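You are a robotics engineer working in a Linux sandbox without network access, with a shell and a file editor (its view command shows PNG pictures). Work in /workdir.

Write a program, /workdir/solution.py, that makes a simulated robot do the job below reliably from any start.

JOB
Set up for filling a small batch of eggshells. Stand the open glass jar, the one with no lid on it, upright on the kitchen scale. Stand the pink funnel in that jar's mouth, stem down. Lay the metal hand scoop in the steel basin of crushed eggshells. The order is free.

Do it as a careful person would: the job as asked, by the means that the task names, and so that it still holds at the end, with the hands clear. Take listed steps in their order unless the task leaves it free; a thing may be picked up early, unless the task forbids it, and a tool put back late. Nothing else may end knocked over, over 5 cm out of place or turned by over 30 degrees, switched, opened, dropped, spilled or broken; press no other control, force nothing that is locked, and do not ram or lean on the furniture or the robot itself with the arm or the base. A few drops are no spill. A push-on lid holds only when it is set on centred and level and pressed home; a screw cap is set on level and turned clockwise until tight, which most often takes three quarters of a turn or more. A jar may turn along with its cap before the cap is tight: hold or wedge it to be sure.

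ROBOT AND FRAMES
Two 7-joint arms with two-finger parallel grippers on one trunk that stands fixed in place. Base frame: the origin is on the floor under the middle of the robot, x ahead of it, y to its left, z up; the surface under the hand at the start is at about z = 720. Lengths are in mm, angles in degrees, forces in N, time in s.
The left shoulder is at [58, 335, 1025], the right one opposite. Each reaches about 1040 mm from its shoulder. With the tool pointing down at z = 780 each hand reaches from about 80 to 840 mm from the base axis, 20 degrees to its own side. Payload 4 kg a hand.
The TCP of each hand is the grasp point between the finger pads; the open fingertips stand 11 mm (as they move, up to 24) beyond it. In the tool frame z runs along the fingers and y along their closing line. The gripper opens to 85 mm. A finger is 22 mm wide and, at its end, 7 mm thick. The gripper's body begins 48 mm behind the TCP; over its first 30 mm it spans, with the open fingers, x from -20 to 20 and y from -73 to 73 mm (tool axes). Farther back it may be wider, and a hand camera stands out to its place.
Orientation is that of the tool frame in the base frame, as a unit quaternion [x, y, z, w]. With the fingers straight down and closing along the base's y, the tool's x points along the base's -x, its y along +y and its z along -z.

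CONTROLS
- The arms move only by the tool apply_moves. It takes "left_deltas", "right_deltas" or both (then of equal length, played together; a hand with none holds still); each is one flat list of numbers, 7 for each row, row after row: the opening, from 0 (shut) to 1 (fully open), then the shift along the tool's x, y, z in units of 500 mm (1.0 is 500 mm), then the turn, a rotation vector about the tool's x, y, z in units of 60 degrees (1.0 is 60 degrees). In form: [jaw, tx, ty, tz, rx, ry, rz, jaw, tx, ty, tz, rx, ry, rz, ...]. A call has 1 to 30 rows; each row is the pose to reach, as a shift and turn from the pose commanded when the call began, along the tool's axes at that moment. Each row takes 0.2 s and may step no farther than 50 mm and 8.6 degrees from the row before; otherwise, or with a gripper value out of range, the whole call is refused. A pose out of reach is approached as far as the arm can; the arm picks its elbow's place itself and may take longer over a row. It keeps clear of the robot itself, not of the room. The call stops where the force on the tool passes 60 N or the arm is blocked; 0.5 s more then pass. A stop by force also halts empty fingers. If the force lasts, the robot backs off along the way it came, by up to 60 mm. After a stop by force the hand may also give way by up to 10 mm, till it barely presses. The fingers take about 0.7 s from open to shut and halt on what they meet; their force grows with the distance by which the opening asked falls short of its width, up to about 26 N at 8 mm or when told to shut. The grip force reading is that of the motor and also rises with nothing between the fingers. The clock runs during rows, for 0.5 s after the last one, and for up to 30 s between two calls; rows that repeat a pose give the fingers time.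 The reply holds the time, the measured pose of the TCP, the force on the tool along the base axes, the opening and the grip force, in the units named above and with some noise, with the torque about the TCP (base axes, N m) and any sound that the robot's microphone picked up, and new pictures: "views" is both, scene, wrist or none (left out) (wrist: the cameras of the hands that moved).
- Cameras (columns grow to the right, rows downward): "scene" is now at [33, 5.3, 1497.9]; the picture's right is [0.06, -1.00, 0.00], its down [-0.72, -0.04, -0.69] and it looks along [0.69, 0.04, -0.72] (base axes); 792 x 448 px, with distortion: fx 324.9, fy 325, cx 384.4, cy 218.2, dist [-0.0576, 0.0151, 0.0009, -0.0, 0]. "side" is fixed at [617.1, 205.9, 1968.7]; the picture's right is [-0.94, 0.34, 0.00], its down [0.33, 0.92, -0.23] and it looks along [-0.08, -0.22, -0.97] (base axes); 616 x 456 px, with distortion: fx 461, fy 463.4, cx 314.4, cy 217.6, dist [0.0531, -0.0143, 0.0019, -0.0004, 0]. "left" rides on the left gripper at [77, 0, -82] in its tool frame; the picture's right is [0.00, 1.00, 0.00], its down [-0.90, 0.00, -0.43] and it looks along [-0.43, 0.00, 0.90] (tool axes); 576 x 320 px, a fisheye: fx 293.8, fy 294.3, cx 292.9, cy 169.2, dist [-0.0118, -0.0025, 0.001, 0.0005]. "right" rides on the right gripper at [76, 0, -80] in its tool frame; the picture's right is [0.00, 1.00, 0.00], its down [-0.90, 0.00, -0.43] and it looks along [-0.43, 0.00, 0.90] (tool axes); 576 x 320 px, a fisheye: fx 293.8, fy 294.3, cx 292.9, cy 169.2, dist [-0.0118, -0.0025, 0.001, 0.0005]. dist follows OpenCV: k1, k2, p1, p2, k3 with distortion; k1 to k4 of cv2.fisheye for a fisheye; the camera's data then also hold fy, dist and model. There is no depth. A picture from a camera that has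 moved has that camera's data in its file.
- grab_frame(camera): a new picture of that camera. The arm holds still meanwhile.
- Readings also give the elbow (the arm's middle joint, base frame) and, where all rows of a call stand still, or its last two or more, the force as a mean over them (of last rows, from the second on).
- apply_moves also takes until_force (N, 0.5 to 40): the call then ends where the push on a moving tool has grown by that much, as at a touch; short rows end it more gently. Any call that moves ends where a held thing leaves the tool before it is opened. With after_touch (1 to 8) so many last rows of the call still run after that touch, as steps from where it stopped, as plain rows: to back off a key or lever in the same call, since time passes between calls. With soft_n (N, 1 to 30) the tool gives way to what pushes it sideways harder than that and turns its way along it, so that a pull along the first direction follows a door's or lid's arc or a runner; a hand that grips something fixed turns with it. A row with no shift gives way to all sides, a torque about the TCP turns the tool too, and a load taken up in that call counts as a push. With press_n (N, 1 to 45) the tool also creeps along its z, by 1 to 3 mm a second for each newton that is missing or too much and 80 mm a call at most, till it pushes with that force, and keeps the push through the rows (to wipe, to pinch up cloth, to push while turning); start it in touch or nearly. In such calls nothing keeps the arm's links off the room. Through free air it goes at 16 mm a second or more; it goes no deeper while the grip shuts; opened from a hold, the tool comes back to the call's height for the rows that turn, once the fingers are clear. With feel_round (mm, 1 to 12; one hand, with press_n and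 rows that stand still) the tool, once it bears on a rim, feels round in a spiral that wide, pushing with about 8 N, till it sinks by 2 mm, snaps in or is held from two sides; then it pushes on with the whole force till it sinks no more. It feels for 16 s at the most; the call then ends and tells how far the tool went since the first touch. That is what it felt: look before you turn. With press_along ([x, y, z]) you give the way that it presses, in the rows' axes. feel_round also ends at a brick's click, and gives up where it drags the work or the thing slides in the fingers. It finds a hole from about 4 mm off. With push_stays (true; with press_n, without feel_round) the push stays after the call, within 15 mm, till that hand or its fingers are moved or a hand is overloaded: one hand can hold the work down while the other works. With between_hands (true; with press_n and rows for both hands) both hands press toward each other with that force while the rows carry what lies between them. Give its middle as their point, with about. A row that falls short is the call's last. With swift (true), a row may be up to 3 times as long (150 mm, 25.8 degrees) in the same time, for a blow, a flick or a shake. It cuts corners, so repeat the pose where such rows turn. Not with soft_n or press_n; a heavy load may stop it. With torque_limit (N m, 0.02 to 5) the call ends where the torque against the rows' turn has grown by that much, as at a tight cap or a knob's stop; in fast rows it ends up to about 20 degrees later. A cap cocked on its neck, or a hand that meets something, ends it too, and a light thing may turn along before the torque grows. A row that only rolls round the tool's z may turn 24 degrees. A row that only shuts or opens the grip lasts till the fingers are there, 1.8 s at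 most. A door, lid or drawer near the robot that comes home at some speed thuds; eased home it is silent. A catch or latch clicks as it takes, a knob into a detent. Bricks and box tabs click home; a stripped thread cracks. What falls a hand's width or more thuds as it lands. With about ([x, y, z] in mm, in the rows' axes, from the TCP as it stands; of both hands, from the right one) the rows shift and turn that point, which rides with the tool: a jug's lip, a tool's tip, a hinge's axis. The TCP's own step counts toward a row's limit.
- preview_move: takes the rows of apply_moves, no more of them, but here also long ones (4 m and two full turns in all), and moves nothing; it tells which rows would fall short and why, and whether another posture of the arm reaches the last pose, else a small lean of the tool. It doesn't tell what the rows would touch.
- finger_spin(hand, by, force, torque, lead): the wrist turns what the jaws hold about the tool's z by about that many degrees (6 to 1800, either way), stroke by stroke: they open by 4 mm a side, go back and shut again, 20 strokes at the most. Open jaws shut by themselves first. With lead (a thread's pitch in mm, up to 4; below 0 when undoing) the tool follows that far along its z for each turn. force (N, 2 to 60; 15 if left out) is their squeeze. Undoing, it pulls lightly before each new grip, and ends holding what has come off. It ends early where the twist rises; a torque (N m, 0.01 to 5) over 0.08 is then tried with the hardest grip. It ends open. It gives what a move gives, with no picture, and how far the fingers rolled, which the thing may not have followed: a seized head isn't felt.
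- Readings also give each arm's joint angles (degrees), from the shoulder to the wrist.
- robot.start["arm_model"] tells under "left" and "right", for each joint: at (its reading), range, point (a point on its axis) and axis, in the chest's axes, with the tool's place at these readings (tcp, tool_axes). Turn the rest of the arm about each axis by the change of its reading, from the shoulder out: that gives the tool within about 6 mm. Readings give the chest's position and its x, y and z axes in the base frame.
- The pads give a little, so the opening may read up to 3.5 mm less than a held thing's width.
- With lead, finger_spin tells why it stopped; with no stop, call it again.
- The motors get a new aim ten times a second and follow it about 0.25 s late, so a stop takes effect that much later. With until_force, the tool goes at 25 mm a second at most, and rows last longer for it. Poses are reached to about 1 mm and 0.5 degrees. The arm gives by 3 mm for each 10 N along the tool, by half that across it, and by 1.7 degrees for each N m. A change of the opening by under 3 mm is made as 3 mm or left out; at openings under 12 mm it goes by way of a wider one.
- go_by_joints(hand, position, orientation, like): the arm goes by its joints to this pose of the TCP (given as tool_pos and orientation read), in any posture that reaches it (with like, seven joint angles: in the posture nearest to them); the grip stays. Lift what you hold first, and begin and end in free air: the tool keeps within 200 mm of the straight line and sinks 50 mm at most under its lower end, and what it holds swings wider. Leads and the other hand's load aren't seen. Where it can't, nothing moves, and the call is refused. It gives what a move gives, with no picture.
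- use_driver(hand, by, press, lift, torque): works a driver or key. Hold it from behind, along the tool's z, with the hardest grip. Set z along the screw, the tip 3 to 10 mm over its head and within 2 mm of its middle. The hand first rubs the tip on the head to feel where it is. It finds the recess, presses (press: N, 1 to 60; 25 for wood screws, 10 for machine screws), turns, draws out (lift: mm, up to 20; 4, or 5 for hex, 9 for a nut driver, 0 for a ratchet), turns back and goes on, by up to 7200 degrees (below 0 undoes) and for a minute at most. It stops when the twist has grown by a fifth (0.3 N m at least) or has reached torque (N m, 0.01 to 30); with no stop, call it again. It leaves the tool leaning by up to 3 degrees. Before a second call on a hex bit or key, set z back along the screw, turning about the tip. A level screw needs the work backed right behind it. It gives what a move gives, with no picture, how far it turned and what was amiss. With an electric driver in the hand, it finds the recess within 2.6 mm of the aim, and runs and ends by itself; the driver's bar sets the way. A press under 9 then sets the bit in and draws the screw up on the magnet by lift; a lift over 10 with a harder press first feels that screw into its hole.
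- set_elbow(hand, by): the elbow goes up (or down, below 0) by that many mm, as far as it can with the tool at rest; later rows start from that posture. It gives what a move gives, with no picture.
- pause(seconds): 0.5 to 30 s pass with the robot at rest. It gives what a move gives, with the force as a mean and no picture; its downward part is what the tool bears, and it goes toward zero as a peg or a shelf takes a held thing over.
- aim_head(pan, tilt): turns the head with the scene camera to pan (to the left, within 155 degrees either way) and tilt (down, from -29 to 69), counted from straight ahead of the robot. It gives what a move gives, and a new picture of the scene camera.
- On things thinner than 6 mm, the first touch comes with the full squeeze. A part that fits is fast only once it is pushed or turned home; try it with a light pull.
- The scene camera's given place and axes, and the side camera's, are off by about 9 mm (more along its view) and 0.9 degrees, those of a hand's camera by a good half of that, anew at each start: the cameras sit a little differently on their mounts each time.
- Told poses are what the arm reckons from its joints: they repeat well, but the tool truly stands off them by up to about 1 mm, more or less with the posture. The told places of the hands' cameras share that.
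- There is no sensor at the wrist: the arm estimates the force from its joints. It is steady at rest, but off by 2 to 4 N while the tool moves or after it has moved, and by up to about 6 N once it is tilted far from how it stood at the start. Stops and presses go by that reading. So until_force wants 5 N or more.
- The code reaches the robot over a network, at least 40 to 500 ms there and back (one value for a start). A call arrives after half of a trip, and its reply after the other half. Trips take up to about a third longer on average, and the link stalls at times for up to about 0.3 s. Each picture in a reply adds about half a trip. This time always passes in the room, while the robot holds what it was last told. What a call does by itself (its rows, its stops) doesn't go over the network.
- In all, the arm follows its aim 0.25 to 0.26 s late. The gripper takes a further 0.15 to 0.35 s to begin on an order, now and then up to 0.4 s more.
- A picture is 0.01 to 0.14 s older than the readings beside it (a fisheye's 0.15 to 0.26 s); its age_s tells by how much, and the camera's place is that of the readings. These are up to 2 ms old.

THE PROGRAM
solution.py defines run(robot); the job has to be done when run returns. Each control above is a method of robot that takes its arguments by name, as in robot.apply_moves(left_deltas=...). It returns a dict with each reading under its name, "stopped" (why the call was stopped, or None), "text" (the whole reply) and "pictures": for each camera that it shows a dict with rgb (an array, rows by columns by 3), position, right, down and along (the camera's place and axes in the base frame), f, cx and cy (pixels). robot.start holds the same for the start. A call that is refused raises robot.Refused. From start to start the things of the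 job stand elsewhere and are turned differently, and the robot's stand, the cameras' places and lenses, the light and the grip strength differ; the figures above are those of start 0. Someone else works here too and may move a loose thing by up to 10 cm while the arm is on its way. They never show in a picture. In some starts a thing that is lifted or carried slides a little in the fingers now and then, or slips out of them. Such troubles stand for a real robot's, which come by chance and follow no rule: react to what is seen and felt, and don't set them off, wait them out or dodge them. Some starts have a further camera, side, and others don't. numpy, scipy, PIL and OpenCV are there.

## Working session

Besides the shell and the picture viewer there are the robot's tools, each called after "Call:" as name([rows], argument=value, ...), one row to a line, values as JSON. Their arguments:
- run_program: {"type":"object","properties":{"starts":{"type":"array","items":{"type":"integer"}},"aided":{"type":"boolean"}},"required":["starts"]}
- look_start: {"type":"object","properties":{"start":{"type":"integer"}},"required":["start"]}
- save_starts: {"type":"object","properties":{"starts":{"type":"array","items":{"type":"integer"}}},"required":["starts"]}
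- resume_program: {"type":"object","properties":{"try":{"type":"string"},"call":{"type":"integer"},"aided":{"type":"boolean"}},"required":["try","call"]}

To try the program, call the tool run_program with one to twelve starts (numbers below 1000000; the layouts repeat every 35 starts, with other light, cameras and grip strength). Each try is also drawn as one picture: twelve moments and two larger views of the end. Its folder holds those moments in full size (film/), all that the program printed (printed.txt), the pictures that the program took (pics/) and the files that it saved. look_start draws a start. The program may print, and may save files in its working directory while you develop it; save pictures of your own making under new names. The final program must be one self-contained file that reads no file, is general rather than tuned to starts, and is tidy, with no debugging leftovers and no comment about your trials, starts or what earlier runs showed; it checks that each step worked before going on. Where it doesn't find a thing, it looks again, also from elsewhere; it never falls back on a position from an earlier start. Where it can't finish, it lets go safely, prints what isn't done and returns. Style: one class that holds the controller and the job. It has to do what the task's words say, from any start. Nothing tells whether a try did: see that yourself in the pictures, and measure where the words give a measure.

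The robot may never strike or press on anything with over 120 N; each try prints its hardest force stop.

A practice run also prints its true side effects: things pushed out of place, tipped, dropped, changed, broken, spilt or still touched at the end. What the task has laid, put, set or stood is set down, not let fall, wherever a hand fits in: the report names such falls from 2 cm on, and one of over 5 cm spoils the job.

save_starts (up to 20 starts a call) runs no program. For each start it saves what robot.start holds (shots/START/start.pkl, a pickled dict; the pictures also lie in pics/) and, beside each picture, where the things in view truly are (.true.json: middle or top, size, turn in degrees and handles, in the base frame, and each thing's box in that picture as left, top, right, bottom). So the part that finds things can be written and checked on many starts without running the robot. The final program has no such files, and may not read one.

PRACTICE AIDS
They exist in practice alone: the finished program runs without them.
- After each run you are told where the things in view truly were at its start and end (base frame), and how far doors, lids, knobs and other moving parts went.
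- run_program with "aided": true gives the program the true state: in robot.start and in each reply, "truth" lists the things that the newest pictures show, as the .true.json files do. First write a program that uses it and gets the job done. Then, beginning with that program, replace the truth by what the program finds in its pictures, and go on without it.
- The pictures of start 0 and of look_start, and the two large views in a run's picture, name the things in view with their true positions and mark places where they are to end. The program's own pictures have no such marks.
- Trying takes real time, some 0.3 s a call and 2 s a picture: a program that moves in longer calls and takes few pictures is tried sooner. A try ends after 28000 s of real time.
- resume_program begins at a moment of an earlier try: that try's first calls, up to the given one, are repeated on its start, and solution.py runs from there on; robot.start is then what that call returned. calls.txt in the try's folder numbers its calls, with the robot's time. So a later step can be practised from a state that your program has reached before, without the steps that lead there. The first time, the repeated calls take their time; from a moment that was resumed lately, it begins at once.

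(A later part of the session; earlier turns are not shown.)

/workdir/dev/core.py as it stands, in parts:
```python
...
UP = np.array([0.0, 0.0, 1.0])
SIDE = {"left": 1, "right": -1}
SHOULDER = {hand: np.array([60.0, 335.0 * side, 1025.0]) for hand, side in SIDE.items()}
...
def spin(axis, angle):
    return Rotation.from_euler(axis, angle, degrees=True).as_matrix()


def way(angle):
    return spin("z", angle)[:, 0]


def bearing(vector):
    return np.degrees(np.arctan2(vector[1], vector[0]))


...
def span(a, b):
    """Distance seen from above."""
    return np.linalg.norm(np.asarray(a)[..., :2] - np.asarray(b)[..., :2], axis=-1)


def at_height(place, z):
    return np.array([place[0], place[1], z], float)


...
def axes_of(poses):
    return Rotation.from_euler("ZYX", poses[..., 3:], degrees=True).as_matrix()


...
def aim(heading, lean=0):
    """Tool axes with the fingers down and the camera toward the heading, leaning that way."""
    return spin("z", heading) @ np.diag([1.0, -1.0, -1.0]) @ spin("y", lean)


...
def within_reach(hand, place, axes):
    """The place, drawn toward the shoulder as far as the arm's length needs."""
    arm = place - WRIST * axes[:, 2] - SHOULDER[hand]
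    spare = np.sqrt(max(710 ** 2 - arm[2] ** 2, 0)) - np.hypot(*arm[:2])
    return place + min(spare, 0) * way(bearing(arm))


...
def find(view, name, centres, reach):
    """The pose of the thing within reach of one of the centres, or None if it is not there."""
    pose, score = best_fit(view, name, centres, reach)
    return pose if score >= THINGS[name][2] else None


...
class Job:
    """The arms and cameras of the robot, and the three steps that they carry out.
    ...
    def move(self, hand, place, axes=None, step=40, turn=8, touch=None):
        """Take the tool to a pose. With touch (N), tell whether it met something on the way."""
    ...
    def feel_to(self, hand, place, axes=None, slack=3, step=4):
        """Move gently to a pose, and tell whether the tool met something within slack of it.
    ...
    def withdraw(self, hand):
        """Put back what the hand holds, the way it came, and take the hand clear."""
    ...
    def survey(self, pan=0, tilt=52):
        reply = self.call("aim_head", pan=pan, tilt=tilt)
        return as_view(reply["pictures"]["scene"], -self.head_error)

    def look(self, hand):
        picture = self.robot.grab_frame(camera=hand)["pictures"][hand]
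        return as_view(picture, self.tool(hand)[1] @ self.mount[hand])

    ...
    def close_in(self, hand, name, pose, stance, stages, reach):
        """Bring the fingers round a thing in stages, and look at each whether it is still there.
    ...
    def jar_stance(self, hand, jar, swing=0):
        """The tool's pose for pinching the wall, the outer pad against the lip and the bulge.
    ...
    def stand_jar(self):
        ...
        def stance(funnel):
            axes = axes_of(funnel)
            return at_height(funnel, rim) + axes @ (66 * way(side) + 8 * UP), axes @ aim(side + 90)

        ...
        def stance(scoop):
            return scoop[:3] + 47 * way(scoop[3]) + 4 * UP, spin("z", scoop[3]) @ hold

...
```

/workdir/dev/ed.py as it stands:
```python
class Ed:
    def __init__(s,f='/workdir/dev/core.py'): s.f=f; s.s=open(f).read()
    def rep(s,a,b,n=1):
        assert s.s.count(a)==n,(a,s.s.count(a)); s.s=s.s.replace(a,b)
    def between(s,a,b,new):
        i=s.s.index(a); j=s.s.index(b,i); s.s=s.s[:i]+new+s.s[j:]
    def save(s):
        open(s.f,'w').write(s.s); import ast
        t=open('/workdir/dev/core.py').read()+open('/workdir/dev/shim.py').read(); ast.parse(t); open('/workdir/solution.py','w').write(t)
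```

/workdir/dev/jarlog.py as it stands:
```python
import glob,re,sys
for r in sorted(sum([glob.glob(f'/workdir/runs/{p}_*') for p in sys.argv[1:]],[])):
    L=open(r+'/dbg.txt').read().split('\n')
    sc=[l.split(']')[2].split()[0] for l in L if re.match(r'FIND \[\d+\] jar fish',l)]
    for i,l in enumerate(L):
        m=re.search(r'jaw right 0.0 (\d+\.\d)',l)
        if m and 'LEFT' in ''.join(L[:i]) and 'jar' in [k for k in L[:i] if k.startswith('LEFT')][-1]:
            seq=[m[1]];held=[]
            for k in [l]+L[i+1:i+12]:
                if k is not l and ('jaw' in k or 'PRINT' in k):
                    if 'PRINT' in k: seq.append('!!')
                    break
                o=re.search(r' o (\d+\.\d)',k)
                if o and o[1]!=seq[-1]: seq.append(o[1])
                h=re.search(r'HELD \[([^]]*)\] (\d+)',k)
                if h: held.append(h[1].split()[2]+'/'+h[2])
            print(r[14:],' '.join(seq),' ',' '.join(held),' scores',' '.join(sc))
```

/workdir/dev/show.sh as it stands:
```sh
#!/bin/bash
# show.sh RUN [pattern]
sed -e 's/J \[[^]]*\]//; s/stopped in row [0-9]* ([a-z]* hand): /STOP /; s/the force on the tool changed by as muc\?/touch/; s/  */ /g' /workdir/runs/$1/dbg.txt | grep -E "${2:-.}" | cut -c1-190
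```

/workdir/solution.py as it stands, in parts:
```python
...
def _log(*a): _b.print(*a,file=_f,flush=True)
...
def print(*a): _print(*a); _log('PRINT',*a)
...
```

```bash
cd /workdir/dev && python3 - <<'EOF'
from ed import Ed
e=Ed()
e.rep('''        swing += np.clip((600 - span(jar, SHOULDER[hand])) / 2.5, 0, 90)
        side = bearing(jar[:3] - SHOULDER[hand]) + swing
        axes = aim(side, 20) @ spin("z", 90)
''','''        distance = span(jar, SHOULDER[hand])
        side = bearing(jar[:3] - SHOULDER[hand]) + np.clip((600 - distance) / 2.5, 0, 90) + swing
        axes = aim(side, np.clip(20 + (distance - 700) / 8, 20, 33)) @ spin("z", 90)
''')
e.save()
EOF
cd /workdir; awk 'length>100' dev/core.py; bash dev/show.sh 026_start2125 | sed -n '7,26p' | cut -c1-150; sed -n 1,22p runs/026_start2125/calls.txt | tr '\n' ';'
cat >> solution.py <<'EOF'
def _run(self):
    for hand in ("right", "left"): self.withdraw(hand)
    for _ in range(3):
        _log('LEFT jar')
        try: self.stand_jar()
        except RuntimeError as e: print(e)
        self.withdraw("right"); self.survey()
        if self.jar is not None: break
Job.run=_run
_init=Job.__init__
def _i(self,robot):
    class R:
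        Refused=robot.Refused
        def __getattr__(s,n): return getattr(robot,n)
    r=R(); st=dict(robot.start); st['pictures']={h:robot.grab_frame(camera=h)['pictures'][h] for h in SIDE}; r.start=st
    _init(self,r)
Job.__init__=_i
EOF
```

```text
FIND [8] jar radi [ 762.3 -404.4 720. 0. 0. 0. ] 0.47 [760.0, -402.0, 799.0] 82.0 0
 [9] t34.1 r to [ 731. -401. 1000.] err [0.4 1.7 0.4] F [3.2, 1.9, 0.3] o 85.1 
FIND [10] jar fish [ 760.8 -401.1 720. 0. 0. 0. ] 0.72 [760.0, -402.0, 799.0] 82.0 0
 [12] t41.6 r to [ 788. -429. 959.] err [0. 0.4 0.4] F [1.5, -0.7, -1.8] o 47.1 
FIND [13] jar fish [ 759.8 -402.5 720. 0. 0. 0. ] 0.60 [760.0, -402.0, 799.0] 82.0 0
 [14] t45.8 r to [ 787. -430. 914.] err [ 0.2 -0.5 -0. ] F [1.4, 0.0, -0.6] o 47.1 5 
FIND [15] jar fish [ 780.3 -402.7 720. 0. 0. 0. ] 0.04 [832.0, -413.0, 799.0] 85.0 0
PRINT the jar is not seen where it was
 [16] t48.3 r to [ 787. -431. 954.] err [0. 0.8 0.4] F [1.1, 1.4, -1.8] o 47.1 
 [17] t50.1 r to [ 787. -431. 1008.] err [ 0. -0.4 -0.4] F [1.1, 0.5, -1.5] o 47.1 
 [18] t54.7 r to [ 330. -450. 1100.] err [ 0.4 -1.5 1.2] F [1.2, -0.4, -1.3] o 85.1 
LEFT jar
FIND [20] jar radi [ 835. -415.3 720. 0. 0. 0. ] 0.46 [832.0, -413.0, 799.0] 85.0 0
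 [21] t62.3 r to [ 803. -411. 1000.] err [-0.3 0.3 -0.4] F [4.5, 0.0, 0.7] o 85.1 
FIND [22] jar fish [ 833.4 -412.2 720. 0. 0. 0. ] 0.70 [832.0, -413.0, 799.0] 85.0 0
 [24] t69.6 r to [ 807. -438. 959.] err [-0.4 -0.6 -0.4] F [2.0, 0.2, 0.0] o 47.1 
FIND [25] jar fish [ 831.6 -414.8 720. 0. 0. 0. ] 0.57 [832.0, -413.0, 799.0] 85.0 0
 [26] t74.4 r to [ 859. -443. 914.] err [-14.2 1.8 8.8] F [1.4, 0.7, 0.1] o 47.1 5 
PRINT the right arm fell short of its aim
 [27] t76.4 r to [ 844. -441. 963.] err [ -1.9 0.4 -20.7] F [1.3, 0.5, -1.2] o 47.1 
1 7.8 s go_by_joints;2 16.3 s go_by_joints;3 17.9 s aim_head;4 22.0 s apply_moves;5 22.5 s grab_frame;6 26.7 s apply_moves;7 28.2 s aim_head;8 29.9 s aim_head;9 34.1 s apply_moves;10 34.5 s grab_frame;11 40.2 s apply_moves;12 41.6 s apply_moves;13 42.0 s grab_frame;14 45.8 s apply_moves;15 46.2 s grab_frame;16 48.3 s apply_moves;17 50.1 s apply_moves;18 54.7 s apply_moves;19 56.2 s aim_head;20 57.8 s aim_head;21 62.3 s apply_moves;22 62.7 s grab_frame;
```

Call:
resume_program(try="runs/026_start2125", call=19, aided=true)

```text
start 2125: the program ran to its end; ended at 174 s after 58 calls; force stops 0; side effects: none; picture: runs/027_start2125/film.png
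truly, at the start (base frame, mm): strained jar middle [760.0, -402.0, 799.0], turned 82.0 degrees; kitchen scale pan top [648.0, -100.0, 738.0], turned -90.0 degrees; funnel middle [560.0, 108.0, 834.0], turned -90.0 degrees; hand scoop middle [520.0, 346.0, 741.0], turned -174.0 degrees; steel basin middle [850.0, 200.0, 773.0], turned -90.0 degrees; measuring jug middle [575.0, 120.0, 792.0], turned 0.0 degrees
truly, at the end (base frame, mm): strained jar middle [833.0, -413.0, 799.0], turned 85.0 degrees; kitchen scale pan top [648.0, -100.0, 738.0], turned -90.0 degrees; funnel middle [560.0, 108.0, 834.0], turned -90.0 degrees; hand scoop middle [520.0, 346.0, 741.0], turned -174.0 degrees; steel basin middle [850.0, 200.0, 773.0], turned -90.0 degrees; lid middle [470.0, -460.0, 727.0], turned -90.0 degrees
truly, parts that move: kitchen scale tare button slides from 0 (shut) to 2 (open) mm: -0 at the start, -0 to -0 on the way, -0 at the end
something is in the way of the right hand
the jar is not seen where it was
something is in the way of the right hand
```

```bash
cd /workdir; r=$(ls -d runs/027*); echo $r; bash dev/show.sh ${r#runs/} | sed -n '8,40p' | cut -c1-160
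```

```text
runs/027_start2125
FIND [9] scale radi [638.1 -85.9 738. -0.3 0. 0. ] 0.76 [648.0, -100.0, 738.0] -90.0 None
FIND [10] jar radi [ 835.8 -414.8 720. 0. 0. 0. ] 0.46 [832.0, -413.0, 799.0] 85.0 0
 [11] t77.7 r to [ 805. -412. 1000.] err [ 0. -0.6 0.6] F [3.4, 0.6, -1.4] o 85.1 
FIND [12] jar fish [ 834.4 -412.8 720. 0. 0. 0. ] 0.68 [832.0, -413.0, 799.0] 85.0 0
 [13] t83.3 r to [ 876. -417. 961.] err [0.1 0.5 0.6] F [2.4, 1.4, -0.3] o 47.1 
FIND [14] jar fish [ 832.2 -415.9 720. 0. 0. 0. ] 0.57 [832.0, -413.0, 799.0] 85.0 0
 [15] t87.3 r to [ 874. -420. 916.] err [-0. -0.2 -0.2] F [3.6, 2.3, -0.4] o 47.1 5 
FIND [16] jar fish [ 832.8 -415.6 720. 0. 0. 0. ] 0.48 [832.0, -413.0, 799.0] 85.0 0
 [17] t89.8 r to [ 874. -420. 861.] err [ 0.3 -0.9 49.2] F [4.1, 0.8, 1.9] o 47.1 5 STOP touch 
 [18] t91.1 r to [ 875. -421. 914.] err [-1.3 -0.1 -1.7] F [3.4, 1.2, -1.5] o 47.1 
 [19] t92.9 r to [ 874. -420. 861.] err [ 0.1 -1.2 49.4] F [2.8, 0.5, 1.6] o 47.1 5 STOP touch 
 [20] t94.2 r to [ 875. -421. 914.] err [-0.7 0.3 -2. ] F [3.4, 1.2, -0.5] o 47.1 
 [21] t96.0 r to [ 874. -420. 861.] err [ 0.1 -0.8 48.5] F [0.9, 0.7, 1.9] o 47.1 5 STOP touch 
 [22] t97.3 r to [ 875. -421. 913.] err [-0.5 -0.1 -1.3] F [2.8, 0.3, -0.1] o 47.1 
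PRINT something is in the way of the right hand
 [23] t99.3 r to [ 874. -421. 952.] err [-0.1 -0.5 -0.2] F [3.2, 0.5, -1.0] o 47.1 
 [24] t100.9 r to [ 871. -421. 1008.] err [-0.5 -0.1 0.5] F [3.3, 1.0, -0.9] o 47.1 
 [25] t104.8 r to [ 330. -450. 1100.] err [-0.1 3.2 -0.9] F [1.2, 0.9, -0.7] o 85.1 
LEFT jar
FIND [27] jar radi [ 835.9 -414.7 720. 0. 0. 0. ] 0.47 [832.0, -413.0, 799.0] 85.0 0
 [28] t112.2 r to [ 805. -412. 1000.] err [ 0.3 -0.6 -0.6] F [1.6, -0.5, -0.1] o 85.1 
FIND [29] jar fish [ 834.5 -412.8 720. 0. 0. 0. ] 0.68 [832.0, -413.0, 799.0] 85.0 0
 [30] t117.8 r to [ 876. -417. 961.] err [-0.3 -0.3 0.5] F [2.8, 1.8, -1.9] o 47.1 
FIND [31] jar fish [ 832.2 -415.8 720. 0. 0. 0. ] 0.56 [832.0, -413.0, 799.0] 85.0 0
 [32] t122.0 r to [ 874. -420. 916.] err [-0.6 -0.1 -0.8] F [2.6, -0.8, -0.6] o 47.1 5 
FIND [33] jar fish [ 832.3 -415.9 720. 0. 0. 0. ] 0.47 [832.0, -413.0, 799.0] 85.0 0
 [34] t126.4 r to [ 874. -420. 861.] err [1. 0.9 8.8] F [3.0, -0.5, 0.2] o 47.1 5 STOP touch 
 [35] t127.8 r to [ 875. -419. 873.] err [-0.1 -0.2 0. ] F [3.4, 0.6, -0.6] o 47.1 
 [36] t129.8 r to [ 874. -420. 861.] err [ 0. 0. -0.] F [4.2, 0.2, 1.5] o 47.1 5 
FIND [37] jar fish [ 824.5 -414.7 720. 0. 0. 0. ] 0.57 [828.0, -414.0, 801.0] 85.0 3
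PRINT the jar is not seen where it was
 [38] t132.4 r to [ 874. -420. 901.] err [-0.3 -0.3 -0.1] F [1.6, 0.7, -1.8] o 47.1 
 [39] t134.6 r to [ 870. -420. 1008.] err [-0.4 0.6 0.1] F [3.6, 0.7, -0.6] o 47.1 
```

```bash
cd /workdir && sed -n '/^def _run/,$p' solution.py > dev/resume_jar.py && cd dev && python3 - <<'EOF'
from ed import Ed
e=Ed()
e.rep('''            self.move(hand, place + 40 * UP, step=10)
''','''            self.move(hand, place - 40 * axes[:, 2], step=10)
''')
e.rep('''        stance gives the tool's pose for taking the thing. A stage is a height above that
        pose and how far the thing may then seem to be from where it was last seen.
''','''        stance gives the tool's pose with some way still to go to the thing. A stage is that
        way and how far the thing may then seem to be from where it was last seen.
''')
e.rep('''        for number, (height, tolerance) in enumerate(stages):
            pose = seen
            place, axes = stance(pose)
            if number == 0:
                self.move(hand, within_reach(hand, place + height * UP, axes), axes)
            else:
                self.feel_to(hand, place + height * UP, axes)
            seen = find(self.look(hand), name, pose, reach)
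            if seen is None or span(stance(seen)[0], place) > tolerance:
''','''        for number, (to_go, tolerance) in enumerate(stages):
            pose = seen
            place, axes = stance(pose, to_go)
            if number == 0:
                self.move(hand, within_reach(hand, place, axes), axes)
            else:
                self.feel_to(hand, place, axes)
            seen = find(self.look(hand), name, pose, reach)
            if seen is None or span(stance(seen, to_go)[0], place) > tolerance:
''')
e.rep("def jar_stance(self, hand, jar, swing=0):","def jar_stance(self, hand, jar, to_go=0, swing=0):")
e.rep("32 * way(side) + 20 * axes[:, 2], axes","32 * way(side) + (20 - to_go) * axes[:, 2], axes")
e.rep('''        self.jaw[hand] = 0.55
        self.close_in(hand, "jar", jar, stance, [(100, 15), (55, 6), (0, 6)], [20, 20])''','''        self.jaw[hand] = 0.5
        self.close_in(hand, "jar", jar, stance, [(110, 15), (58, 6), (0, 6)], [20, 20])''')
e.rep('''        def stance(funnel):
            axes = axes_of(funnel)
            return at_height(funnel, rim) + axes @ (66 * way(side) + 8 * UP), axes @ aim(side + 90)
''','''        def stance(funnel, to_go):
            axes = axes_of(funnel)
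            return (at_height(funnel, rim + to_go) + axes @ (66 * way(side) + 8 * UP),
                    axes @ aim(side + 90))
''')
e.rep('''        def stance(scoop):
            return scoop[:3] + 47 * way(scoop[3]) + 4 * UP, spin("z", scoop[3]) @ hold
''','''        def stance(scoop, to_go=0):
            return scoop[:3] + 47 * way(scoop[3]) + (4 + to_go) * UP, spin("z", scoop[3]) @ hold
''')
e.save()
EOF
cd /workdir; awk 'length>100' dev/core.py; cat dev/resume_jar.py >> solution.py
```

```text
(no output)
```

Call:
resume_program(try="runs/026_start2125", call=19, aided=true)

```text
start 2125: the program ran to its end; ended at 182 s after 60 calls; force stops 0; side effects: none; picture: runs/028_start2125/film.png
truly, at the start (base frame, mm): strained jar middle [760.0, -402.0, 799.0], turned 82.0 degrees; kitchen scale pan top [648.0, -100.0, 738.0], turned -90.0 degrees; funnel middle [560.0, 108.0, 834.0], turned -90.0 degrees; hand scoop middle [520.0, 346.0, 741.0], turned -174.0 degrees; steel basin middle [850.0, 200.0, 773.0], turned -90.0 degrees; measuring jug middle [575.0, 120.0, 792.0], turned 0.0 degrees
truly, at the end (base frame, mm): strained jar middle [832.0, -413.0, 799.0], turned 85.0 degrees; kitchen scale pan top [648.0, -100.0, 738.0], turned -90.0 degrees; funnel middle [560.0, 108.0, 834.0], turned -90.0 degrees; hand scoop middle [520.0, 346.0, 741.0], turned -174.0 degrees; steel basin middle [850.0, 200.0, 773.0], turned -90.0 degrees; lid middle [470.0, -460.0, 727.0], turned -90.0 degrees
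truly, parts that move: kitchen scale tare button slides from 0 (shut) to 2 (open) mm: -0 at the start, -0 to -0 on the way, -0 at the end
something is in the way of the right hand
something is in the way of the right hand
the jar is not seen where it was
```

```bash
cd /workdir; r=$(ls -d runs/028*); echo $r; bash dev/show.sh ${r#runs/} | sed -n '11,40p' | cut -c1-160
```

```text
runs/028_start2125
FIND [12] jar fish [ 835. -412.8 720. 0. 0. 0. ] 0.54 [832.0, -413.0, 799.0] 85.0 0
 [13] t83.2 r to [ 822. -412. 956.] err [0.4 0.2 0.5] F [3.1, 1.8, -0.2] o 42.0 
FIND [14] jar fish [ 832. -415.8 720. 0. 0. 0. ] 0.62 [832.0, -413.0, 799.0] 85.0 0
 [15] t87.5 r to [ 845. -417. 911.] err [-0.5 -0.6 0.2] F [3.3, 0.2, 0.5] o 42.0 5 
FIND [16] jar fish [ 831.2 -416.6 720. 0. 0. 0. ] 0.58 [832.0, -413.0, 799.0] 85.0 0
 [17] t91.8 r to [ 873. -421. 861.] err [-7.3 1.3 14.2] F [3.2, 1.5, -1.3] o 42.0 5 STOP touch 
 [18] t93.1 r to [ 864. -419. 878.] err [-0.5 -0.6 0.6] F [3.8, -0.1, -0.1] o 42.0 
 [19] t94.5 r to [ 873. -421. 861.] err [-8.7 1.2 16.1] F [3.8, 0.5, 0.4] o 42.0 5 STOP touch 
 [20] t95.8 r to [ 862. -420. 880.] err [-0.6 -0.2 0.2] F [2.5, 1.4, -0.2] o 42.0 
 [21] t97.5 r to [ 873. -421. 861.] err [-7.8 1.2 14.9] F [3.9, 0.4, 0.4] o 42.0 5 STOP touch 
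 [22] t98.9 r to [ 863. -420. 879.] err [-0.4 -0.2 0.1] F [4.7, 0.0, -1.2] o 42.0 
PRINT something is in the way of the right hand
 [23] t100.8 r to [ 843. -418. 914.] err [-0.3 0.1 -0.4] F [2.9, -0.3, 0.6] o 42.0 
 [24] t102.8 r to [ 863. -420. 1008.] err [ 0.3 0. -0.1] F [2.1, 1.5, -1.6] o 42.0 
 [25] t106.8 r to [ 330. -450. 1100.] err [1. 0.4 2. ] F [0.2, -0.6, -0.5] o 84.7 
LEFT jar
FIND [27] jar radi [ 836.1 -415.5 720. 0. 0. 0. ] 0.46 [832.0, -413.0, 799.0] 85.0 0
 [28] t114.5 r to [ 805. -413. 1000.] err [ 0.6 -1.4 0.2] F [3.4, 1.6, 0.2] o 84.7 
FIND [29] jar fish [ 834.5 -413.3 720. 0. 0. 0. ] 0.58 [832.0, -413.0, 799.0] 85.0 0
 [30] t119.9 r to [ 822. -412. 956.] err [-0.6 -0.5 -0.1] F [2.4, -0.7, -0.2] o 42.8 
FIND [31] jar fish [ 832.2 -416.1 720. 0. 0. 0. ] 0.61 [832.0, -413.0, 799.0] 85.0 0
 [32] t124.2 r to [ 845. -417. 911.] err [-0.2 0.4 -0.1] F [2.9, 1.2, 0.0] o 42.8 5 
FIND [33] jar fish [ 831.1 -416.2 720. 0. 0. 0. ] 0.61 [832.0, -413.0, 799.0] 85.0 0
 [34] t128.4 r to [ 873. -421. 861.] err [-6.4 0.9 14.1] F [3.6, -1.0, 0.3] o 42.8 5 STOP touch 
 [35] t129.7 r to [ 864. -419. 878.] err [-0.8 -0.1 0.5] F [3.0, -0.8, -0.3] o 42.8 
 [36] t131.3 r to [ 873. -421. 861.] err [-7.5 0.8 15.4] F [2.6, 0.8, -1.6] o 42.8 5 STOP touch 
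 [37] t132.7 r to [ 863. -420. 880.] err [ 0. -0. -0.6] F [3.5, 1.0, -2.1] o 42.8 
 [38] t134.3 r to [ 873. -421. 861.] err [-6.9 1.1 15. ] F [3.1, 1.6, -0.4] o 42.8 5 STOP touch 
 [39] t135.6 r to [ 864. -419. 879.] err [-1. -0.3 -0.1] F [3.2, 1.4, -0.4] o 42.8 
PRINT something is in the way of the right hand
```

```bash
cd /workdir/dev && python3 - <<'EOF'
from ed import Ed
e=Ed()
e.rep('''        self.jaw[hand] = 0.5
        self.close_in(hand, "jar"''','''        self.jaw[hand] = 0.3
        self.close_in(hand, "jar"''')
e.save()
EOF
cd /workdir; cat dev/resume_jar.py >> solution.py
```

```text
(no output)
```

Call:
resume_program(try="runs/026_start2125", call=19, aided=true)

```text
start 2125: the program ran to its end; ended at 127 s after 33 calls; force stops 0; side effects: none; picture: runs/029_start2125/film.png
truly, at the start (base frame, mm): strained jar middle [760.0, -402.0, 799.0], turned 82.0 degrees; kitchen scale pan top [648.0, -100.0, 738.0], turned -90.0 degrees; funnel middle [560.0, 108.0, 834.0], turned -90.0 degrees; hand scoop middle [520.0, 346.0, 741.0], turned -174.0 degrees; steel basin middle [850.0, 200.0, 773.0], turned -90.0 degrees; measuring jug middle [575.0, 120.0, 792.0], turned 0.0 degrees
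truly, at the end (base frame, mm): strained jar middle [655.0, -96.0, 817.0], turned 115.0 degrees; kitchen scale pan top [648.0, -100.0, 738.0], turned -90.0 degrees; funnel middle [560.0, 108.0, 834.0], turned -90.0 degrees; hand scoop middle [520.0, 346.0, 741.0], turned -174.0 degrees; steel basin middle [850.0, 200.0, 773.0], turned -90.0 degrees; lid middle [470.0, -460.0, 727.0], turned -90.0 degrees
truly, parts that move: kitchen scale tare button slides from 0 (shut) to 2 (open) mm: -0 at the start, -0 to -0 on the way, -0 at the end
```

```bash
cd /workdir; r=$(ls -d runs/029*); echo $r; bash dev/show.sh ${r#runs/} | sed -n '11,32p' | cut -c1-160
```

```text
runs/029_start2125
FIND [12] jar fish [ 835.5 -412.8 720. 0. 0. 0. ] 0.57 [832.0, -413.0, 799.0] 85.0 0
 [13] t83.3 r to [ 823. -412. 956.] err [ 0.5 -0.2 0.6] F [2.1, 2.2, 0.0] o 25.3 
FIND [14] jar fish [ 831.7 -415.9 720. 0. 0. 0. ] 0.62 [832.0, -413.0, 799.0] 85.0 0
 [15] t87.5 r to [ 845. -417. 911.] err [-0.3 -0.7 -1. ] F [3.7, -0.5, 0.9] o 25.3 5 
FIND [16] jar fish [ 832.3 -415.9 720. 0. 0. 0. ] 0.58 [832.0, -413.0, 799.0] 85.0 0
 [17] t92.4 r to [ 874. -420. 861.] err [-0.1 0.4 4. ] F [0.2, 0.6, 3.4] o 25.3 5 
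FIND [18] jar fish [ 833. -415. 720. 0. 0. 0.] 0.63 [833.0, -413.0, 799.0] 85.0 0
 [19] jaw right 0.0 10.8 34.3 HELD [-31.5 4.2 -65.9] 5 719.0
 [20] t97.5 r to [ 872. -419. 899.] err [ 0.6 -0.8 -7.2] F [3.4, 0.3, -3.6] o 8.7 HELD [-24.1 3. -69. ] 11 736.0
 [21] t100.7 r to [ 686. -419. 899.] err [-0.2 -0.5 -0.3] F [1.9, 1.1, -3.5] o 8.7 HELD [-24.2 3.7 -68.9] 11 743.0
 [22] t105.2 r to [686. -84. 899.] err [-0.4 0.1 -0. ] F [3.0, -0.9, -4.5] o 8.7 HELD [-32. -12.4 -64.2] 2 754.0
 [23] t108.4 r to [686. -84. 870.] err [ 0. 0.2 12. ] F [2.8, 1.4, -2.8] o 8.7 5 STOP touch HELD [-32.4 -12.5 -64.2] 2 737.0
 [24] t109.7 r to [686. -83. 886.] err [ 0.2 -0.1 0. ] F [2.6, 1.4, -5.0] o 8.7 HELD [-32.6 -12.4 -64.2] 2 741.0
 [25] t111.7 r to [686. -84. 870.] err [-0.1 -0.2 12. ] F [2.3, 0.7, -1.9] o 8.7 5 STOP touch HELD [-32.3 -12.1 -64.2] 2 737.0
 [26] jaw right 0.3 25.3 0.0
 [27] t116.2 r to [674. -89. 920.] err [-0.2 -0.1 0.1] F [2.7, -0.1, 0.1] o 25.3 
 [28] t117.7 r to [686. -84. 941.] err [ 0.5 0.2 -0.6] F [0.6, 0.7, -0.7] o 25.3 
FIND [29] jar fish [655.5 -98.4 738. 0. 0. 0. ] 0.67 [655.0, -96.0, 817.0] 115.0 0
 [30] t120.3 r to [674. -89. 978.] err [-0.4 -0.4 0.6] F [1.5, 0.7, -1.3] o 25.3 
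 [31] t121.9 r to [ 687. -84. 1008.] err [-0.1 -0.3 -0.4] F [2.1, -0.5, -1.4] o 25.3 
 [32] t125.6 r to [ 330. -450. 1100.] err [-0.6 0.2 -1. ] F [0.8, 0.1, -0.6] o 85.1 
mount {'left': array([0., 0., 0.]), 'right': array([ 1.9, -3.8, 4.4])} head [-12.2 12.5 0. ] time 126.9
```

```bash
cd /workdir/dev && python3 - <<'EOF'
from ed import Ed
e=Ed()
e.rep("np.clip(20 + (distance - 700) / 8, 20, 33)","np.clip(20 + (distance - 755) / 6, 20, 33)")
e.rep('''        A distant jar is taken by its far side, a near one more and more by its left.
''','''        For the arm's sake a distant jar is taken by its far side and a near one by its left.
''')
e.save()
EOF
cd /workdir; cat dev/resume_jar.py >> solution.py
```

```text
(no output)
```

Call:
resume_program(try="runs/026_start2125", call=19, aided=true)

```text
start 2125: the program ran to its end; ended at 129 s after 33 calls; force stops 0; side effects: none; picture: runs/030_start2125/film.png
truly, at the start (base frame, mm): strained jar middle [760.0, -402.0, 799.0], turned 82.0 degrees; kitchen scale pan top [648.0, -100.0, 738.0], turned -90.0 degrees; funnel middle [560.0, 108.0, 834.0], turned -90.0 degrees; hand scoop middle [520.0, 346.0, 741.0], turned -174.0 degrees; steel basin middle [850.0, 200.0, 773.0], turned -90.0 degrees; measuring jug middle [575.0, 120.0, 792.0], turned 0.0 degrees
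truly, at the end (base frame, mm): strained jar middle [654.0, -97.0, 817.0], turned 117.0 degrees; kitchen scale pan top [648.0, -100.0, 738.0], turned -90.0 degrees; funnel middle [560.0, 108.0, 834.0], turned -90.0 degrees; hand scoop middle [520.0, 346.0, 741.0], turned -174.0 degrees; steel basin middle [850.0, 200.0, 773.0], turned -90.0 degrees; lid middle [470.0, -460.0, 727.0], turned -90.0 degrees
truly, parts that move: kitchen scale tare button slides from 0 (shut) to 2 (open) mm: -0 at the start, -0 to -0 on the way, -0 at the end
```

```bash
cd /workdir; r=$(ls -d runs/030*); echo $r; bash dev/show.sh ${r#runs/} | sed -n '14,26p' | cut -c1-160; cp dev/core.py dev/core_v4.py; cat dev/core.py dev/shim.py > solution.py
```

```text
runs/030_start2125
 [15] t87.5 r to [ 848. -417. 913.] err [-0.1 -0.1 0.1] F [3.4, 0.0, 0.6] o 25.3 5 
FIND [16] jar fish [ 832.5 -416.1 720. 0. 0. 0. ] 0.60 [832.0, -413.0, 799.0] 85.0 0
 [17] t92.4 r to [ 872. -420. 860.] err [ 0.3 0.2 -0.3] F [2.0, 0.3, -0.9] o 25.3 5 
FIND [18] jar fish [ 832.2 -415.2 720. 0. 0. 0. ] 0.64 [832.0, -413.0, 799.0] 85.0 0
 [19] jaw right 0.0 8.4 35.5 HELD [-34. 3.4 -62.3] 3 719.0
 [20] t97.5 r to [ 869. -419. 899.] err [-0.1 -1.2 -4.6] F [3.0, 0.2, -3.1] o 8.0 HELD [-32. 4.3 -63.6] 5 749.0
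 [21] t100.7 r to [ 686. -419. 899.] err [0.7 1.6 1.1] F [1.8, 0.8, -3.5] o 8.0 HELD [-32.1 3.8 -63.3] 5 754.0
 [22] t105.3 r to [686. -84. 899.] err [ 0.1 -0.3 -0.2] F [2.6, -0.4, -3.9] o 8.0 HELD [-33.5 -13. -61. ] 1 758.0
 [23] t109.0 r to [686. -84. 870.] err [0.1 0.2 8.4] F [3.5, 1.5, -0.9] o 8.0 5 STOP touch HELD [-33.5 -12.5 -60.6] 1 737.0
 [24] t110.4 r to [687. -84. 883.] err [0.1 0.1 0.2] F [3.7, 0.2, -3.6] o 8.0 HELD [-33.6 -12.6 -60.8] 1 741.0
 [25] t112.5 r to [686. -84. 870.] err [ 0.3 -0.3 8.4] F [1.6, -0.7, -1.5] o 8.0 5 STOP touch HELD [-33.7 -13. -60.6] 1 738.0
 [26] jaw right 0.3 25.6 0.0
 [27] t117.0 r to [674. -89. 916.] err [-0.5 0.4 0.4] F [1.3, 0.5, 0.5] o 25.6 
```

Call:
run_program(starts=[3500,3503,3506,3509,3512,3515,3518,3521,3524,3527,3530,3533])

```text
start 3500: the program ran to its end; ended at 242 s after 92 calls; force stops 0; side effects: none; picture: runs/031_start3500/film.png
truly, at the start (base frame, mm): strained jar middle [358.0, -185.0, 799.0], turned -4.0 degrees; kitchen scale pan top [598.0, -100.0, 738.0], turned -90.0 degrees; funnel middle [510.0, 108.0, 834.0], turned -90.0 degrees; hand scoop middle [448.0, 341.0, 741.0], turned -31.0 degrees; steel basin middle [800.0, 200.0, 773.0], turned -90.0 degrees; kitchen scale tare button middle [494.0, -155.0, 739.0], slid to -0.0 (shut 0.0, open 2.0); measuring jug middle [525.0, 120.0, 792.0], turned 0.0 degrees
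truly, at the end (base frame, mm): strained jar middle [603.0, -99.0, 817.0], turned -88.0 degrees; kitchen scale pan top [598.0, -100.0, 738.0], turned -90.0 degrees; funnel middle [594.0, -113.0, 890.0], turned -112.0 degrees; hand scoop middle [736.0, 252.0, 839.0], turned -126.0 degrees; steel basin middle [800.0, 200.0, 773.0], turned -90.0 degrees; lid middle [420.0, -460.0, 727.0], turned -90.0 degrees
truly, parts that move: kitchen scale tare button slides from 0 (shut) to 2 (open) mm: -0 at the start, -0 to -0 on the way, -0 at the end
Done.

start 3503: the program ran to its end; ended at 224 s after 105 calls; force stops 0; side effects: none; picture: runs/031_start3503/film.png
truly, at the start (base frame, mm): strained jar middle [581.0, -321.0, 799.0], turned -65.0 degrees; kitchen scale pan top [598.0, -100.0, 738.0], turned -90.0 degrees; funnel middle [510.0, 108.0, 834.0], turned -90.0 degrees; hand scoop middle [381.0, 445.0, 741.0], turned -78.0 degrees; steel basin middle [800.0, 200.0, 773.0], turned -90.0 degrees; measuring jug middle [525.0, 120.0, 792.0], turned 0.0 degrees; kitchen scale tare button middle [494.0, -155.0, 739.0], slid to -0.0 (shut 0.0, open 2.0); kitchen scale middle [580.0, -100.0, 729.0], turned -90.0 degrees; blue canister cap middle [808.0, -24.0, 907.0], turned -87.0 degrees
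truly, at the end (base frame, mm): strained jar middle [604.0, -97.0, 817.0], turned -30.0 degrees; kitchen scale pan top [598.0, -100.0, 738.0], turned -90.0 degrees; funnel middle [600.0, -108.0, 888.0], turned -114.0 degrees; hand scoop middle [729.0, 236.0, 841.0], turned -113.0 degrees; steel basin middle [800.0, 200.0, 773.0], turned -90.0 degrees; lid middle [420.0, -460.0, 727.0], turned -90.0 degrees
truly, parts that move: kitchen scale tare button slides from 0 (shut) to 2 (open) mm: -0 at the start, -0 to -0 on the way, -0 at the end
Trouble: the jar is not seen where it was.
Done.

start 3506: the program ran to its end; ended at 200 s after 94 calls; force stops 0; side effects: none; picture: runs/031_start3506/film.png
truly, at the start (base frame, mm): strained jar middle [617.0, -360.0, 799.0], turned 7.0 degrees; kitchen scale pan top [598.0, -100.0, 738.0], turned -90.0 degrees; funnel middle [510.0, 108.0, 834.0], turned -90.0 degrees; hand scoop middle [365.0, 433.0, 741.0], turned 108.0 degrees; steel basin middle [800.0, 200.0, 773.0], turned -90.0 degrees; measuring jug middle [525.0, 120.0, 792.0], turned 0.0 degrees; kitchen scale tare button middle [494.0, -155.0, 739.0], slid to -0.0 (shut 0.0, open 2.0)
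truly, at the end (base frame, mm): strained jar middle [608.0, -99.0, 817.0], turned 27.0 degrees; kitchen scale pan top [598.0, -100.0, 738.0], turned -90.0 degrees; funnel middle [603.0, -108.0, 887.0], turned -116.0 degrees; hand scoop middle [727.0, 229.0, 839.0], turned -112.0 degrees; steel basin middle [800.0, 200.0, 773.0], turned -90.0 degrees; lid middle [420.0, -460.0, 727.0], turned -90.0 degrees
truly, parts that move: kitchen scale tare button slides from 0 (shut) to 2 (open) mm: -0 at the start, -0 to -0 on the way, -0 at the end
Done.

start 3509: the program ran to its end; ended at 220 s after 106 calls; force stops 0; side effects: none; picture: runs/031_start3509/film.png
truly, at the start (base frame, mm): strained jar middle [557.0, -338.0, 799.0], turned 119.0 degrees; kitchen scale pan top [598.0, -50.0, 738.0], turned -90.0 degrees; funnel middle [510.0, 158.0, 834.0], turned -90.0 degrees; hand scoop middle [439.0, 425.0, 741.0], turned 12.0 degrees; steel basin middle [800.0, 250.0, 773.0], turned -90.0 degrees; measuring jug middle [525.0, 170.0, 792.0], turned 0.0 degrees; kitchen scale tare button middle [494.0, -105.0, 739.0], slid to -0.0 (shut 0.0, open 2.0)
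truly, at the end (base frame, mm): strained jar middle [599.0, -47.0, 817.0], turned 125.0 degrees; kitchen scale pan top [598.0, -50.0, 738.0], turned -90.0 degrees; funnel middle [597.0, -56.0, 887.0], turned -111.0 degrees; hand scoop middle [731.0, 292.0, 839.0], turned -122.0 degrees; steel basin middle [800.0, 250.0, 773.0], turned -90.0 degrees; lid middle [420.0, -410.0, 727.0], turned -90.0 degrees
truly, parts that move: kitchen scale tare button slides from 0 (shut) to 2 (open) mm: -0 at the start, -0 to -0 on the way, -0 at the end
Trouble: the jar is not seen where it was.
Done.

start 3512: the program ran to its end; ended at 203 s after 93 calls; force stops 0; side effects: none; picture: runs/031_start3512/film.png
truly, at the start (base frame, mm): strained jar middle [679.0, -372.0, 799.0], turned -101.0 degrees; kitchen scale pan top [648.0, -50.0, 738.0], turned -90.0 degrees; funnel middle [560.0, 158.0, 834.0], turned -90.0 degrees; hand scoop middle [500.0, 500.0, 741.0], turned 177.0 degrees; steel basin middle [850.0, 250.0, 773.0], turned -90.0 degrees
truly, at the end (base frame, mm): strained jar middle [652.0, -45.0, 817.0], turned -69.0 degrees; kitchen scale pan top [648.0, -50.0, 738.0], turned -90.0 degrees; funnel middle [647.0, -56.0, 888.0], turned -110.0 degrees; hand scoop middle [764.0, 279.0, 842.0], turned -105.0 degrees; steel basin middle [850.0, 250.0, 773.0], turned -90.0 degrees; lid middle [470.0, -410.0, 727.0], turned -90.0 degrees
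truly, parts that move: kitchen scale tare button slides from 0 (shut) to 2 (open) mm: -0 at the start, -0 to -0 on the way, -0 at the end
Done.

start 3515: the program ran to its end; ended at 230 s after 93 calls; force stops 0; side effects: none; picture: runs/031_start3515/film.png
truly, at the start (base frame, mm): strained jar middle [318.0, -202.0, 799.0], turned 109.0 degrees; kitchen scale pan top [548.0, -50.0, 738.0], turned -90.0 degrees; funnel middle [460.0, 158.0, 834.0], turned -90.0 degrees; hand scoop middle [369.0, 470.0, 741.0], turned -100.0 degrees; steel basin middle [750.0, 250.0, 773.0], turned -90.0 degrees; kitchen scale tare button middle [444.0, -105.0, 739.0], slid to -0.0 (shut 0.0, open 2.0); kitchen scale middle [530.0, -50.0, 729.0], turned -90.0 degrees; white bottle cap middle [781.0, 543.0, 1099.0], turned -46.0 degrees; blue canister cap middle [758.0, 26.0, 907.0], turned -87.0 degrees; measuring jug middle [475.0, 170.0, 792.0], turned 0.0 degrees; plastic canister middle [762.0, -50.0, 819.0], turned -87.0 degrees; big vinegar bottle middle [781.0, 543.0, 913.0], turned -46.0 degrees
truly, at the end (base frame, mm): strained jar middle [554.0, -45.0, 817.0], turned 38.0 degrees; kitchen scale pan top [548.0, -50.0, 738.0], turned -90.0 degrees; funnel middle [548.0, -59.0, 889.0], turned -115.0 degrees; hand scoop middle [670.0, 264.0, 841.0], turned 82.0 degrees; steel basin middle [750.0, 250.0, 773.0], turned -90.0 degrees; lid middle [370.0, -410.0, 727.0], turned -90.0 degrees; measuring jug middle [476.0, 170.0, 792.0], turned -1.0 degrees
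truly, parts that move: kitchen scale tare button slides from 0 (shut) to 2 (open) mm: -0 at the start, -0 to -0 on the way, -0 at the end
Done.

start 3518: the program ran to its end; ended at 401 s after 166 calls; force stops 0; side effects: none; picture: runs/031_start3518/film.png
truly, at the start (base frame, mm): strained jar middle [490.0, -335.0, 799.0], turned 14.0 degrees; kitchen scale pan top [548.0, -100.0, 738.0], turned -90.0 degrees; funnel middle [460.0, 108.0, 834.0], turned -90.0 degrees; hand scoop middle [373.0, 409.0, 741.0], turned 101.0 degrees; steel basin middle [750.0, 200.0, 773.0], turned -90.0 degrees; measuring jug middle [475.0, 120.0, 792.0], turned 0.0 degrees; kitchen scale tare button middle [444.0, -155.0, 739.0], slid to -0.0 (shut 0.0, open 2.0); kitchen scale middle [530.0, -100.0, 729.0], turned -90.0 degrees; blue canister cap middle [758.0, -24.0, 907.0], turned -87.0 degrees
truly, at the end (base frame, mm): strained jar middle [555.0, -99.0, 817.0], turned 21.0 degrees; kitchen scale pan top [548.0, -100.0, 738.0], turned -90.0 degrees; funnel middle [549.0, -111.0, 888.0], turned -115.0 degrees; hand scoop middle [675.0, 220.0, 839.0], turned 78.0 degrees; steel basin middle [750.0, 200.0, 773.0], turned -90.0 degrees; lid middle [370.0, -460.0, 727.0], turned -90.0 degrees
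truly, parts that move: kitchen scale tare button slides from 0 (shut) to 2 (open) mm: -0 at the start, -0 to -0 on the way, -0 at the end
Trouble: the jar is not seen where it was.
Trouble: the scoop slipped from the fingers.
Trouble: the scoop slipped from the fingers.
Trouble: the scoop slipped from the fingers.
Done.

start 3521: the program ran to its end; ended at 255 s after 127 calls; force stops 0; side effects: none; picture: runs/031_start3521/film.png
truly, at the start (base frame, mm): strained jar middle [720.0, -342.0, 799.0], turned -77.0 degrees; kitchen scale pan top [598.0, -150.0, 738.0], turned -90.0 degrees; funnel middle [510.0, 58.0, 834.0], turned -90.0 degrees; hand scoop middle [401.0, 416.0, 741.0], turned -121.0 degrees; steel basin middle [800.0, 150.0, 773.0], turned -90.0 degrees; kitchen scale tare button middle [494.0, -205.0, 739.0], slid to -0.0 (shut 0.0, open 2.0); measuring jug middle [525.0, 70.0, 792.0], turned 0.0 degrees; kitchen scale middle [580.0, -150.0, 729.0], turned -90.0 degrees; blue canister cap middle [808.0, -74.0, 907.0], turned -87.0 degrees
truly, at the end (base frame, mm): strained jar middle [603.0, -150.0, 817.0], turned -44.0 degrees; kitchen scale pan top [598.0, -150.0, 738.0], turned -90.0 degrees; funnel middle [598.0, -162.0, 888.0], turned -112.0 degrees; hand scoop middle [721.0, 186.0, 841.0], turned -118.0 degrees; steel basin middle [800.0, 150.0, 773.0], turned -90.0 degrees; lid middle [420.0, -510.0, 727.0], turned -90.0 degrees
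truly, parts that move: kitchen scale tare button slides from 0 (shut) to 2 (open) mm: -0 at the start, -0 to -0 on the way, -0 at the end
Trouble: the scoop is not seen where it was.
Trouble: the scoop slipped from the fingers.
Done.

start 3524: the program ran to its end; ended at 240 s after 107 calls; force stops 0; side effects: none; picture: runs/031_start3524/film.png
truly, at the start (base frame, mm): strained jar middle [709.0, -256.0, 799.0], turned 142.0 degrees; kitchen scale pan top [548.0, -50.0, 738.0], turned -90.0 degrees; funnel middle [460.0, 158.0, 834.0], turned -90.0 degrees; hand scoop middle [370.0, 476.0, 741.0], turned 13.0 degrees; steel basin middle [750.0, 250.0, 773.0], turned -90.0 degrees; measuring jug middle [475.0, 170.0, 792.0], turned 0.0 degrees; lid middle [370.0, -410.0, 727.0], turned -90.0 degrees
truly, at the end (base frame, mm): strained jar middle [553.0, -49.0, 817.0], turned -176.0 degrees; kitchen scale pan top [548.0, -50.0, 738.0], turned -90.0 degrees; funnel middle [549.0, -62.0, 888.0], turned -111.0 degrees; hand scoop middle [677.0, 262.0, 840.0], turned 82.0 degrees; steel basin middle [750.0, 250.0, 773.0], turned -90.0 degrees; lid middle [370.0, -410.0, 727.0], turned -90.0 degrees; measuring jug middle [475.0, 169.0, 792.0], turned -1.0 degrees
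truly, parts that move: kitchen scale tare button slides from 0 (shut) to 2 (open) mm: -0 at the start, -0 to -0 on the way, -0 at the end
Trouble: the scoop is not seen where it was.
Done.

start 3527: the program ran to its end; ended at 237 s after 108 calls; force stops 0; side effects: none; picture: runs/031_start3527/film.png
truly, at the start (base frame, mm): strained jar middle [526.0, -514.0, 799.0], turned 89.0 degrees; kitchen scale pan top [598.0, -100.0, 738.0], turned -90.0 degrees; funnel middle [510.0, 108.0, 834.0], turned -90.0 degrees; hand scoop middle [565.0, 514.0, 741.0], turned -37.0 degrees; steel basin middle [800.0, 200.0, 773.0], turned -90.0 degrees; measuring jug middle [525.0, 120.0, 792.0], turned 0.0 degrees; kitchen scale tare button middle [494.0, -155.0, 739.0], slid to -0.0 (shut 0.0, open 2.0); kitchen scale middle [580.0, -100.0, 729.0], turned -90.0 degrees; lid middle [420.0, -460.0, 727.0], turned -90.0 degrees
truly, at the end (base frame, mm): strained jar middle [598.0, -99.0, 817.0], turned 98.0 degrees; kitchen scale pan top [598.0, -100.0, 738.0], turned -90.0 degrees; funnel middle [594.0, -112.0, 888.0], turned -111.0 degrees; hand scoop middle [723.0, 181.0, 842.0], turned 108.0 degrees; steel basin middle [800.0, 200.0, 773.0], turned -90.0 degrees; lid middle [420.0, -460.0, 727.0], turned -90.0 degrees
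truly, parts that move: kitchen scale tare button slides from 0 (shut) to 2 (open) mm: -0 at the start, -0 to -0 on the way, -0 at the end
Trouble: the scoop is not seen where it was.
Done.

start 3530: the program ran to its end; ended at 197 s after 95 calls; force stops 0; side effects: none; picture: runs/031_start3530/film.png
truly, at the start (base frame, mm): strained jar middle [353.0, -258.0, 799.0], turned -51.0 degrees; kitchen scale pan top [548.0, -50.0, 738.0], turned -90.0 degrees; funnel middle [460.0, 158.0, 834.0], turned -90.0 degrees; hand scoop middle [410.0, 505.0, 741.0], turned 120.0 degrees; steel basin middle [750.0, 250.0, 773.0], turned -90.0 degrees; kitchen scale tare button middle [444.0, -105.0, 739.0], slid to -0.0 (shut 0.0, open 2.0); kitchen scale middle [530.0, -50.0, 729.0], turned -90.0 degrees; blue canister cap middle [758.0, 26.0, 907.0], turned -87.0 degrees; measuring jug middle [475.0, 170.0, 792.0], turned 0.0 degrees; plastic canister middle [762.0, -50.0, 819.0], turned -87.0 degrees
truly, at the end (base frame, mm): strained jar middle [549.0, -49.0, 817.0], turned -113.0 degrees; kitchen scale pan top [548.0, -50.0, 738.0], turned -90.0 degrees; funnel middle [545.0, -59.0, 888.0], turned -113.0 degrees; hand scoop middle [671.0, 261.0, 842.0], turned 80.0 degrees; steel basin middle [750.0, 250.0, 773.0], turned -90.0 degrees; lid middle [370.0, -410.0, 727.0], turned -90.0 degrees; measuring jug middle [475.0, 170.0, 792.0], turned -1.0 degrees
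truly, parts that move: kitchen scale tare button slides from 0 (shut) to 2 (open) mm: -0 at the start, -0 to -0 on the way, -0 at the end
Done.

start 3533: the program ran to its end; ended at 196 s after 92 calls; force stops 0; side effects: none; picture: runs/031_start3533/film.png
truly, at the start (base frame, mm): strained jar middle [425.0, -157.0, 799.0], turned 117.0 degrees; kitchen scale pan top [648.0, -100.0, 738.0], turned -90.0 degrees; funnel middle [560.0, 108.0, 834.0], turned -90.0 degrees; hand scoop middle [536.0, 438.0, 741.0], turned 127.0 degrees; steel basin middle [850.0, 200.0, 773.0], turned -90.0 degrees; measuring jug middle [575.0, 120.0, 792.0], turned 0.0 degrees; kitchen scale tare button middle [544.0, -155.0, 739.0], slid to -0.0 (shut 0.0, open 2.0); kitchen scale middle [630.0, -100.0, 729.0], turned -90.0 degrees
truly, at the end (base frame, mm): strained jar middle [657.0, -101.0, 817.0], turned 40.0 degrees; kitchen scale pan top [648.0, -100.0, 738.0], turned -90.0 degrees; funnel middle [652.0, -111.0, 888.0], turned -111.0 degrees; hand scoop middle [780.0, 152.0, 842.0], turned 123.0 degrees; steel basin middle [850.0, 200.0, 773.0], turned -90.0 degrees; lid middle [470.0, -460.0, 727.0], turned -90.0 degrees
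truly, parts that move: kitchen scale tare button slides from 0 (shut) to 2 (open) mm: -0 at the start, -0 to -0 on the way, -0 at the end
Done.
```

```bash
cd /workdir; python3 dev/jarlog.py 031 | cut -c1-120
```

```text
031_start3500 8.4 7.9     scores 0.71 0.58 0.58 0.64 0.66
031_start3503 8.4 8.0     scores 0.68 0.62 0.06 0.69 0.62 0.57 0.60 0.63
031_start3506 8.5 8.2     scores 0.72 0.64 0.62 0.66 0.64
031_start3509 7.6     scores 0.70 0.61 0.11 0.74 0.69 0.66 0.69 0.66
031_start3512 8.1     scores 0.57 0.57 0.57 0.61 0.65
031_start3515 8.0     scores 0.68 0.56 0.57 0.69 0.63
031_start3518 8.1     scores 0.59 0.53 0.18 0.68 0.51 0.62 0.68 0.62
031_start3521 6.7 6.4     scores 0.76 0.70 0.66 0.66 0.64
031_start3524 7.2 6.8     scores 0.71 0.63 0.60 0.68 0.67
031_start3527 7.7     scores 0.70 0.67 0.67 0.68 0.66
031_start3530 7.6     scores 0.57 0.56 0.55 0.60 0.65
031_start3533 7.2 6.8     scores 0.64 0.57 0.50 0.57 0.62
```

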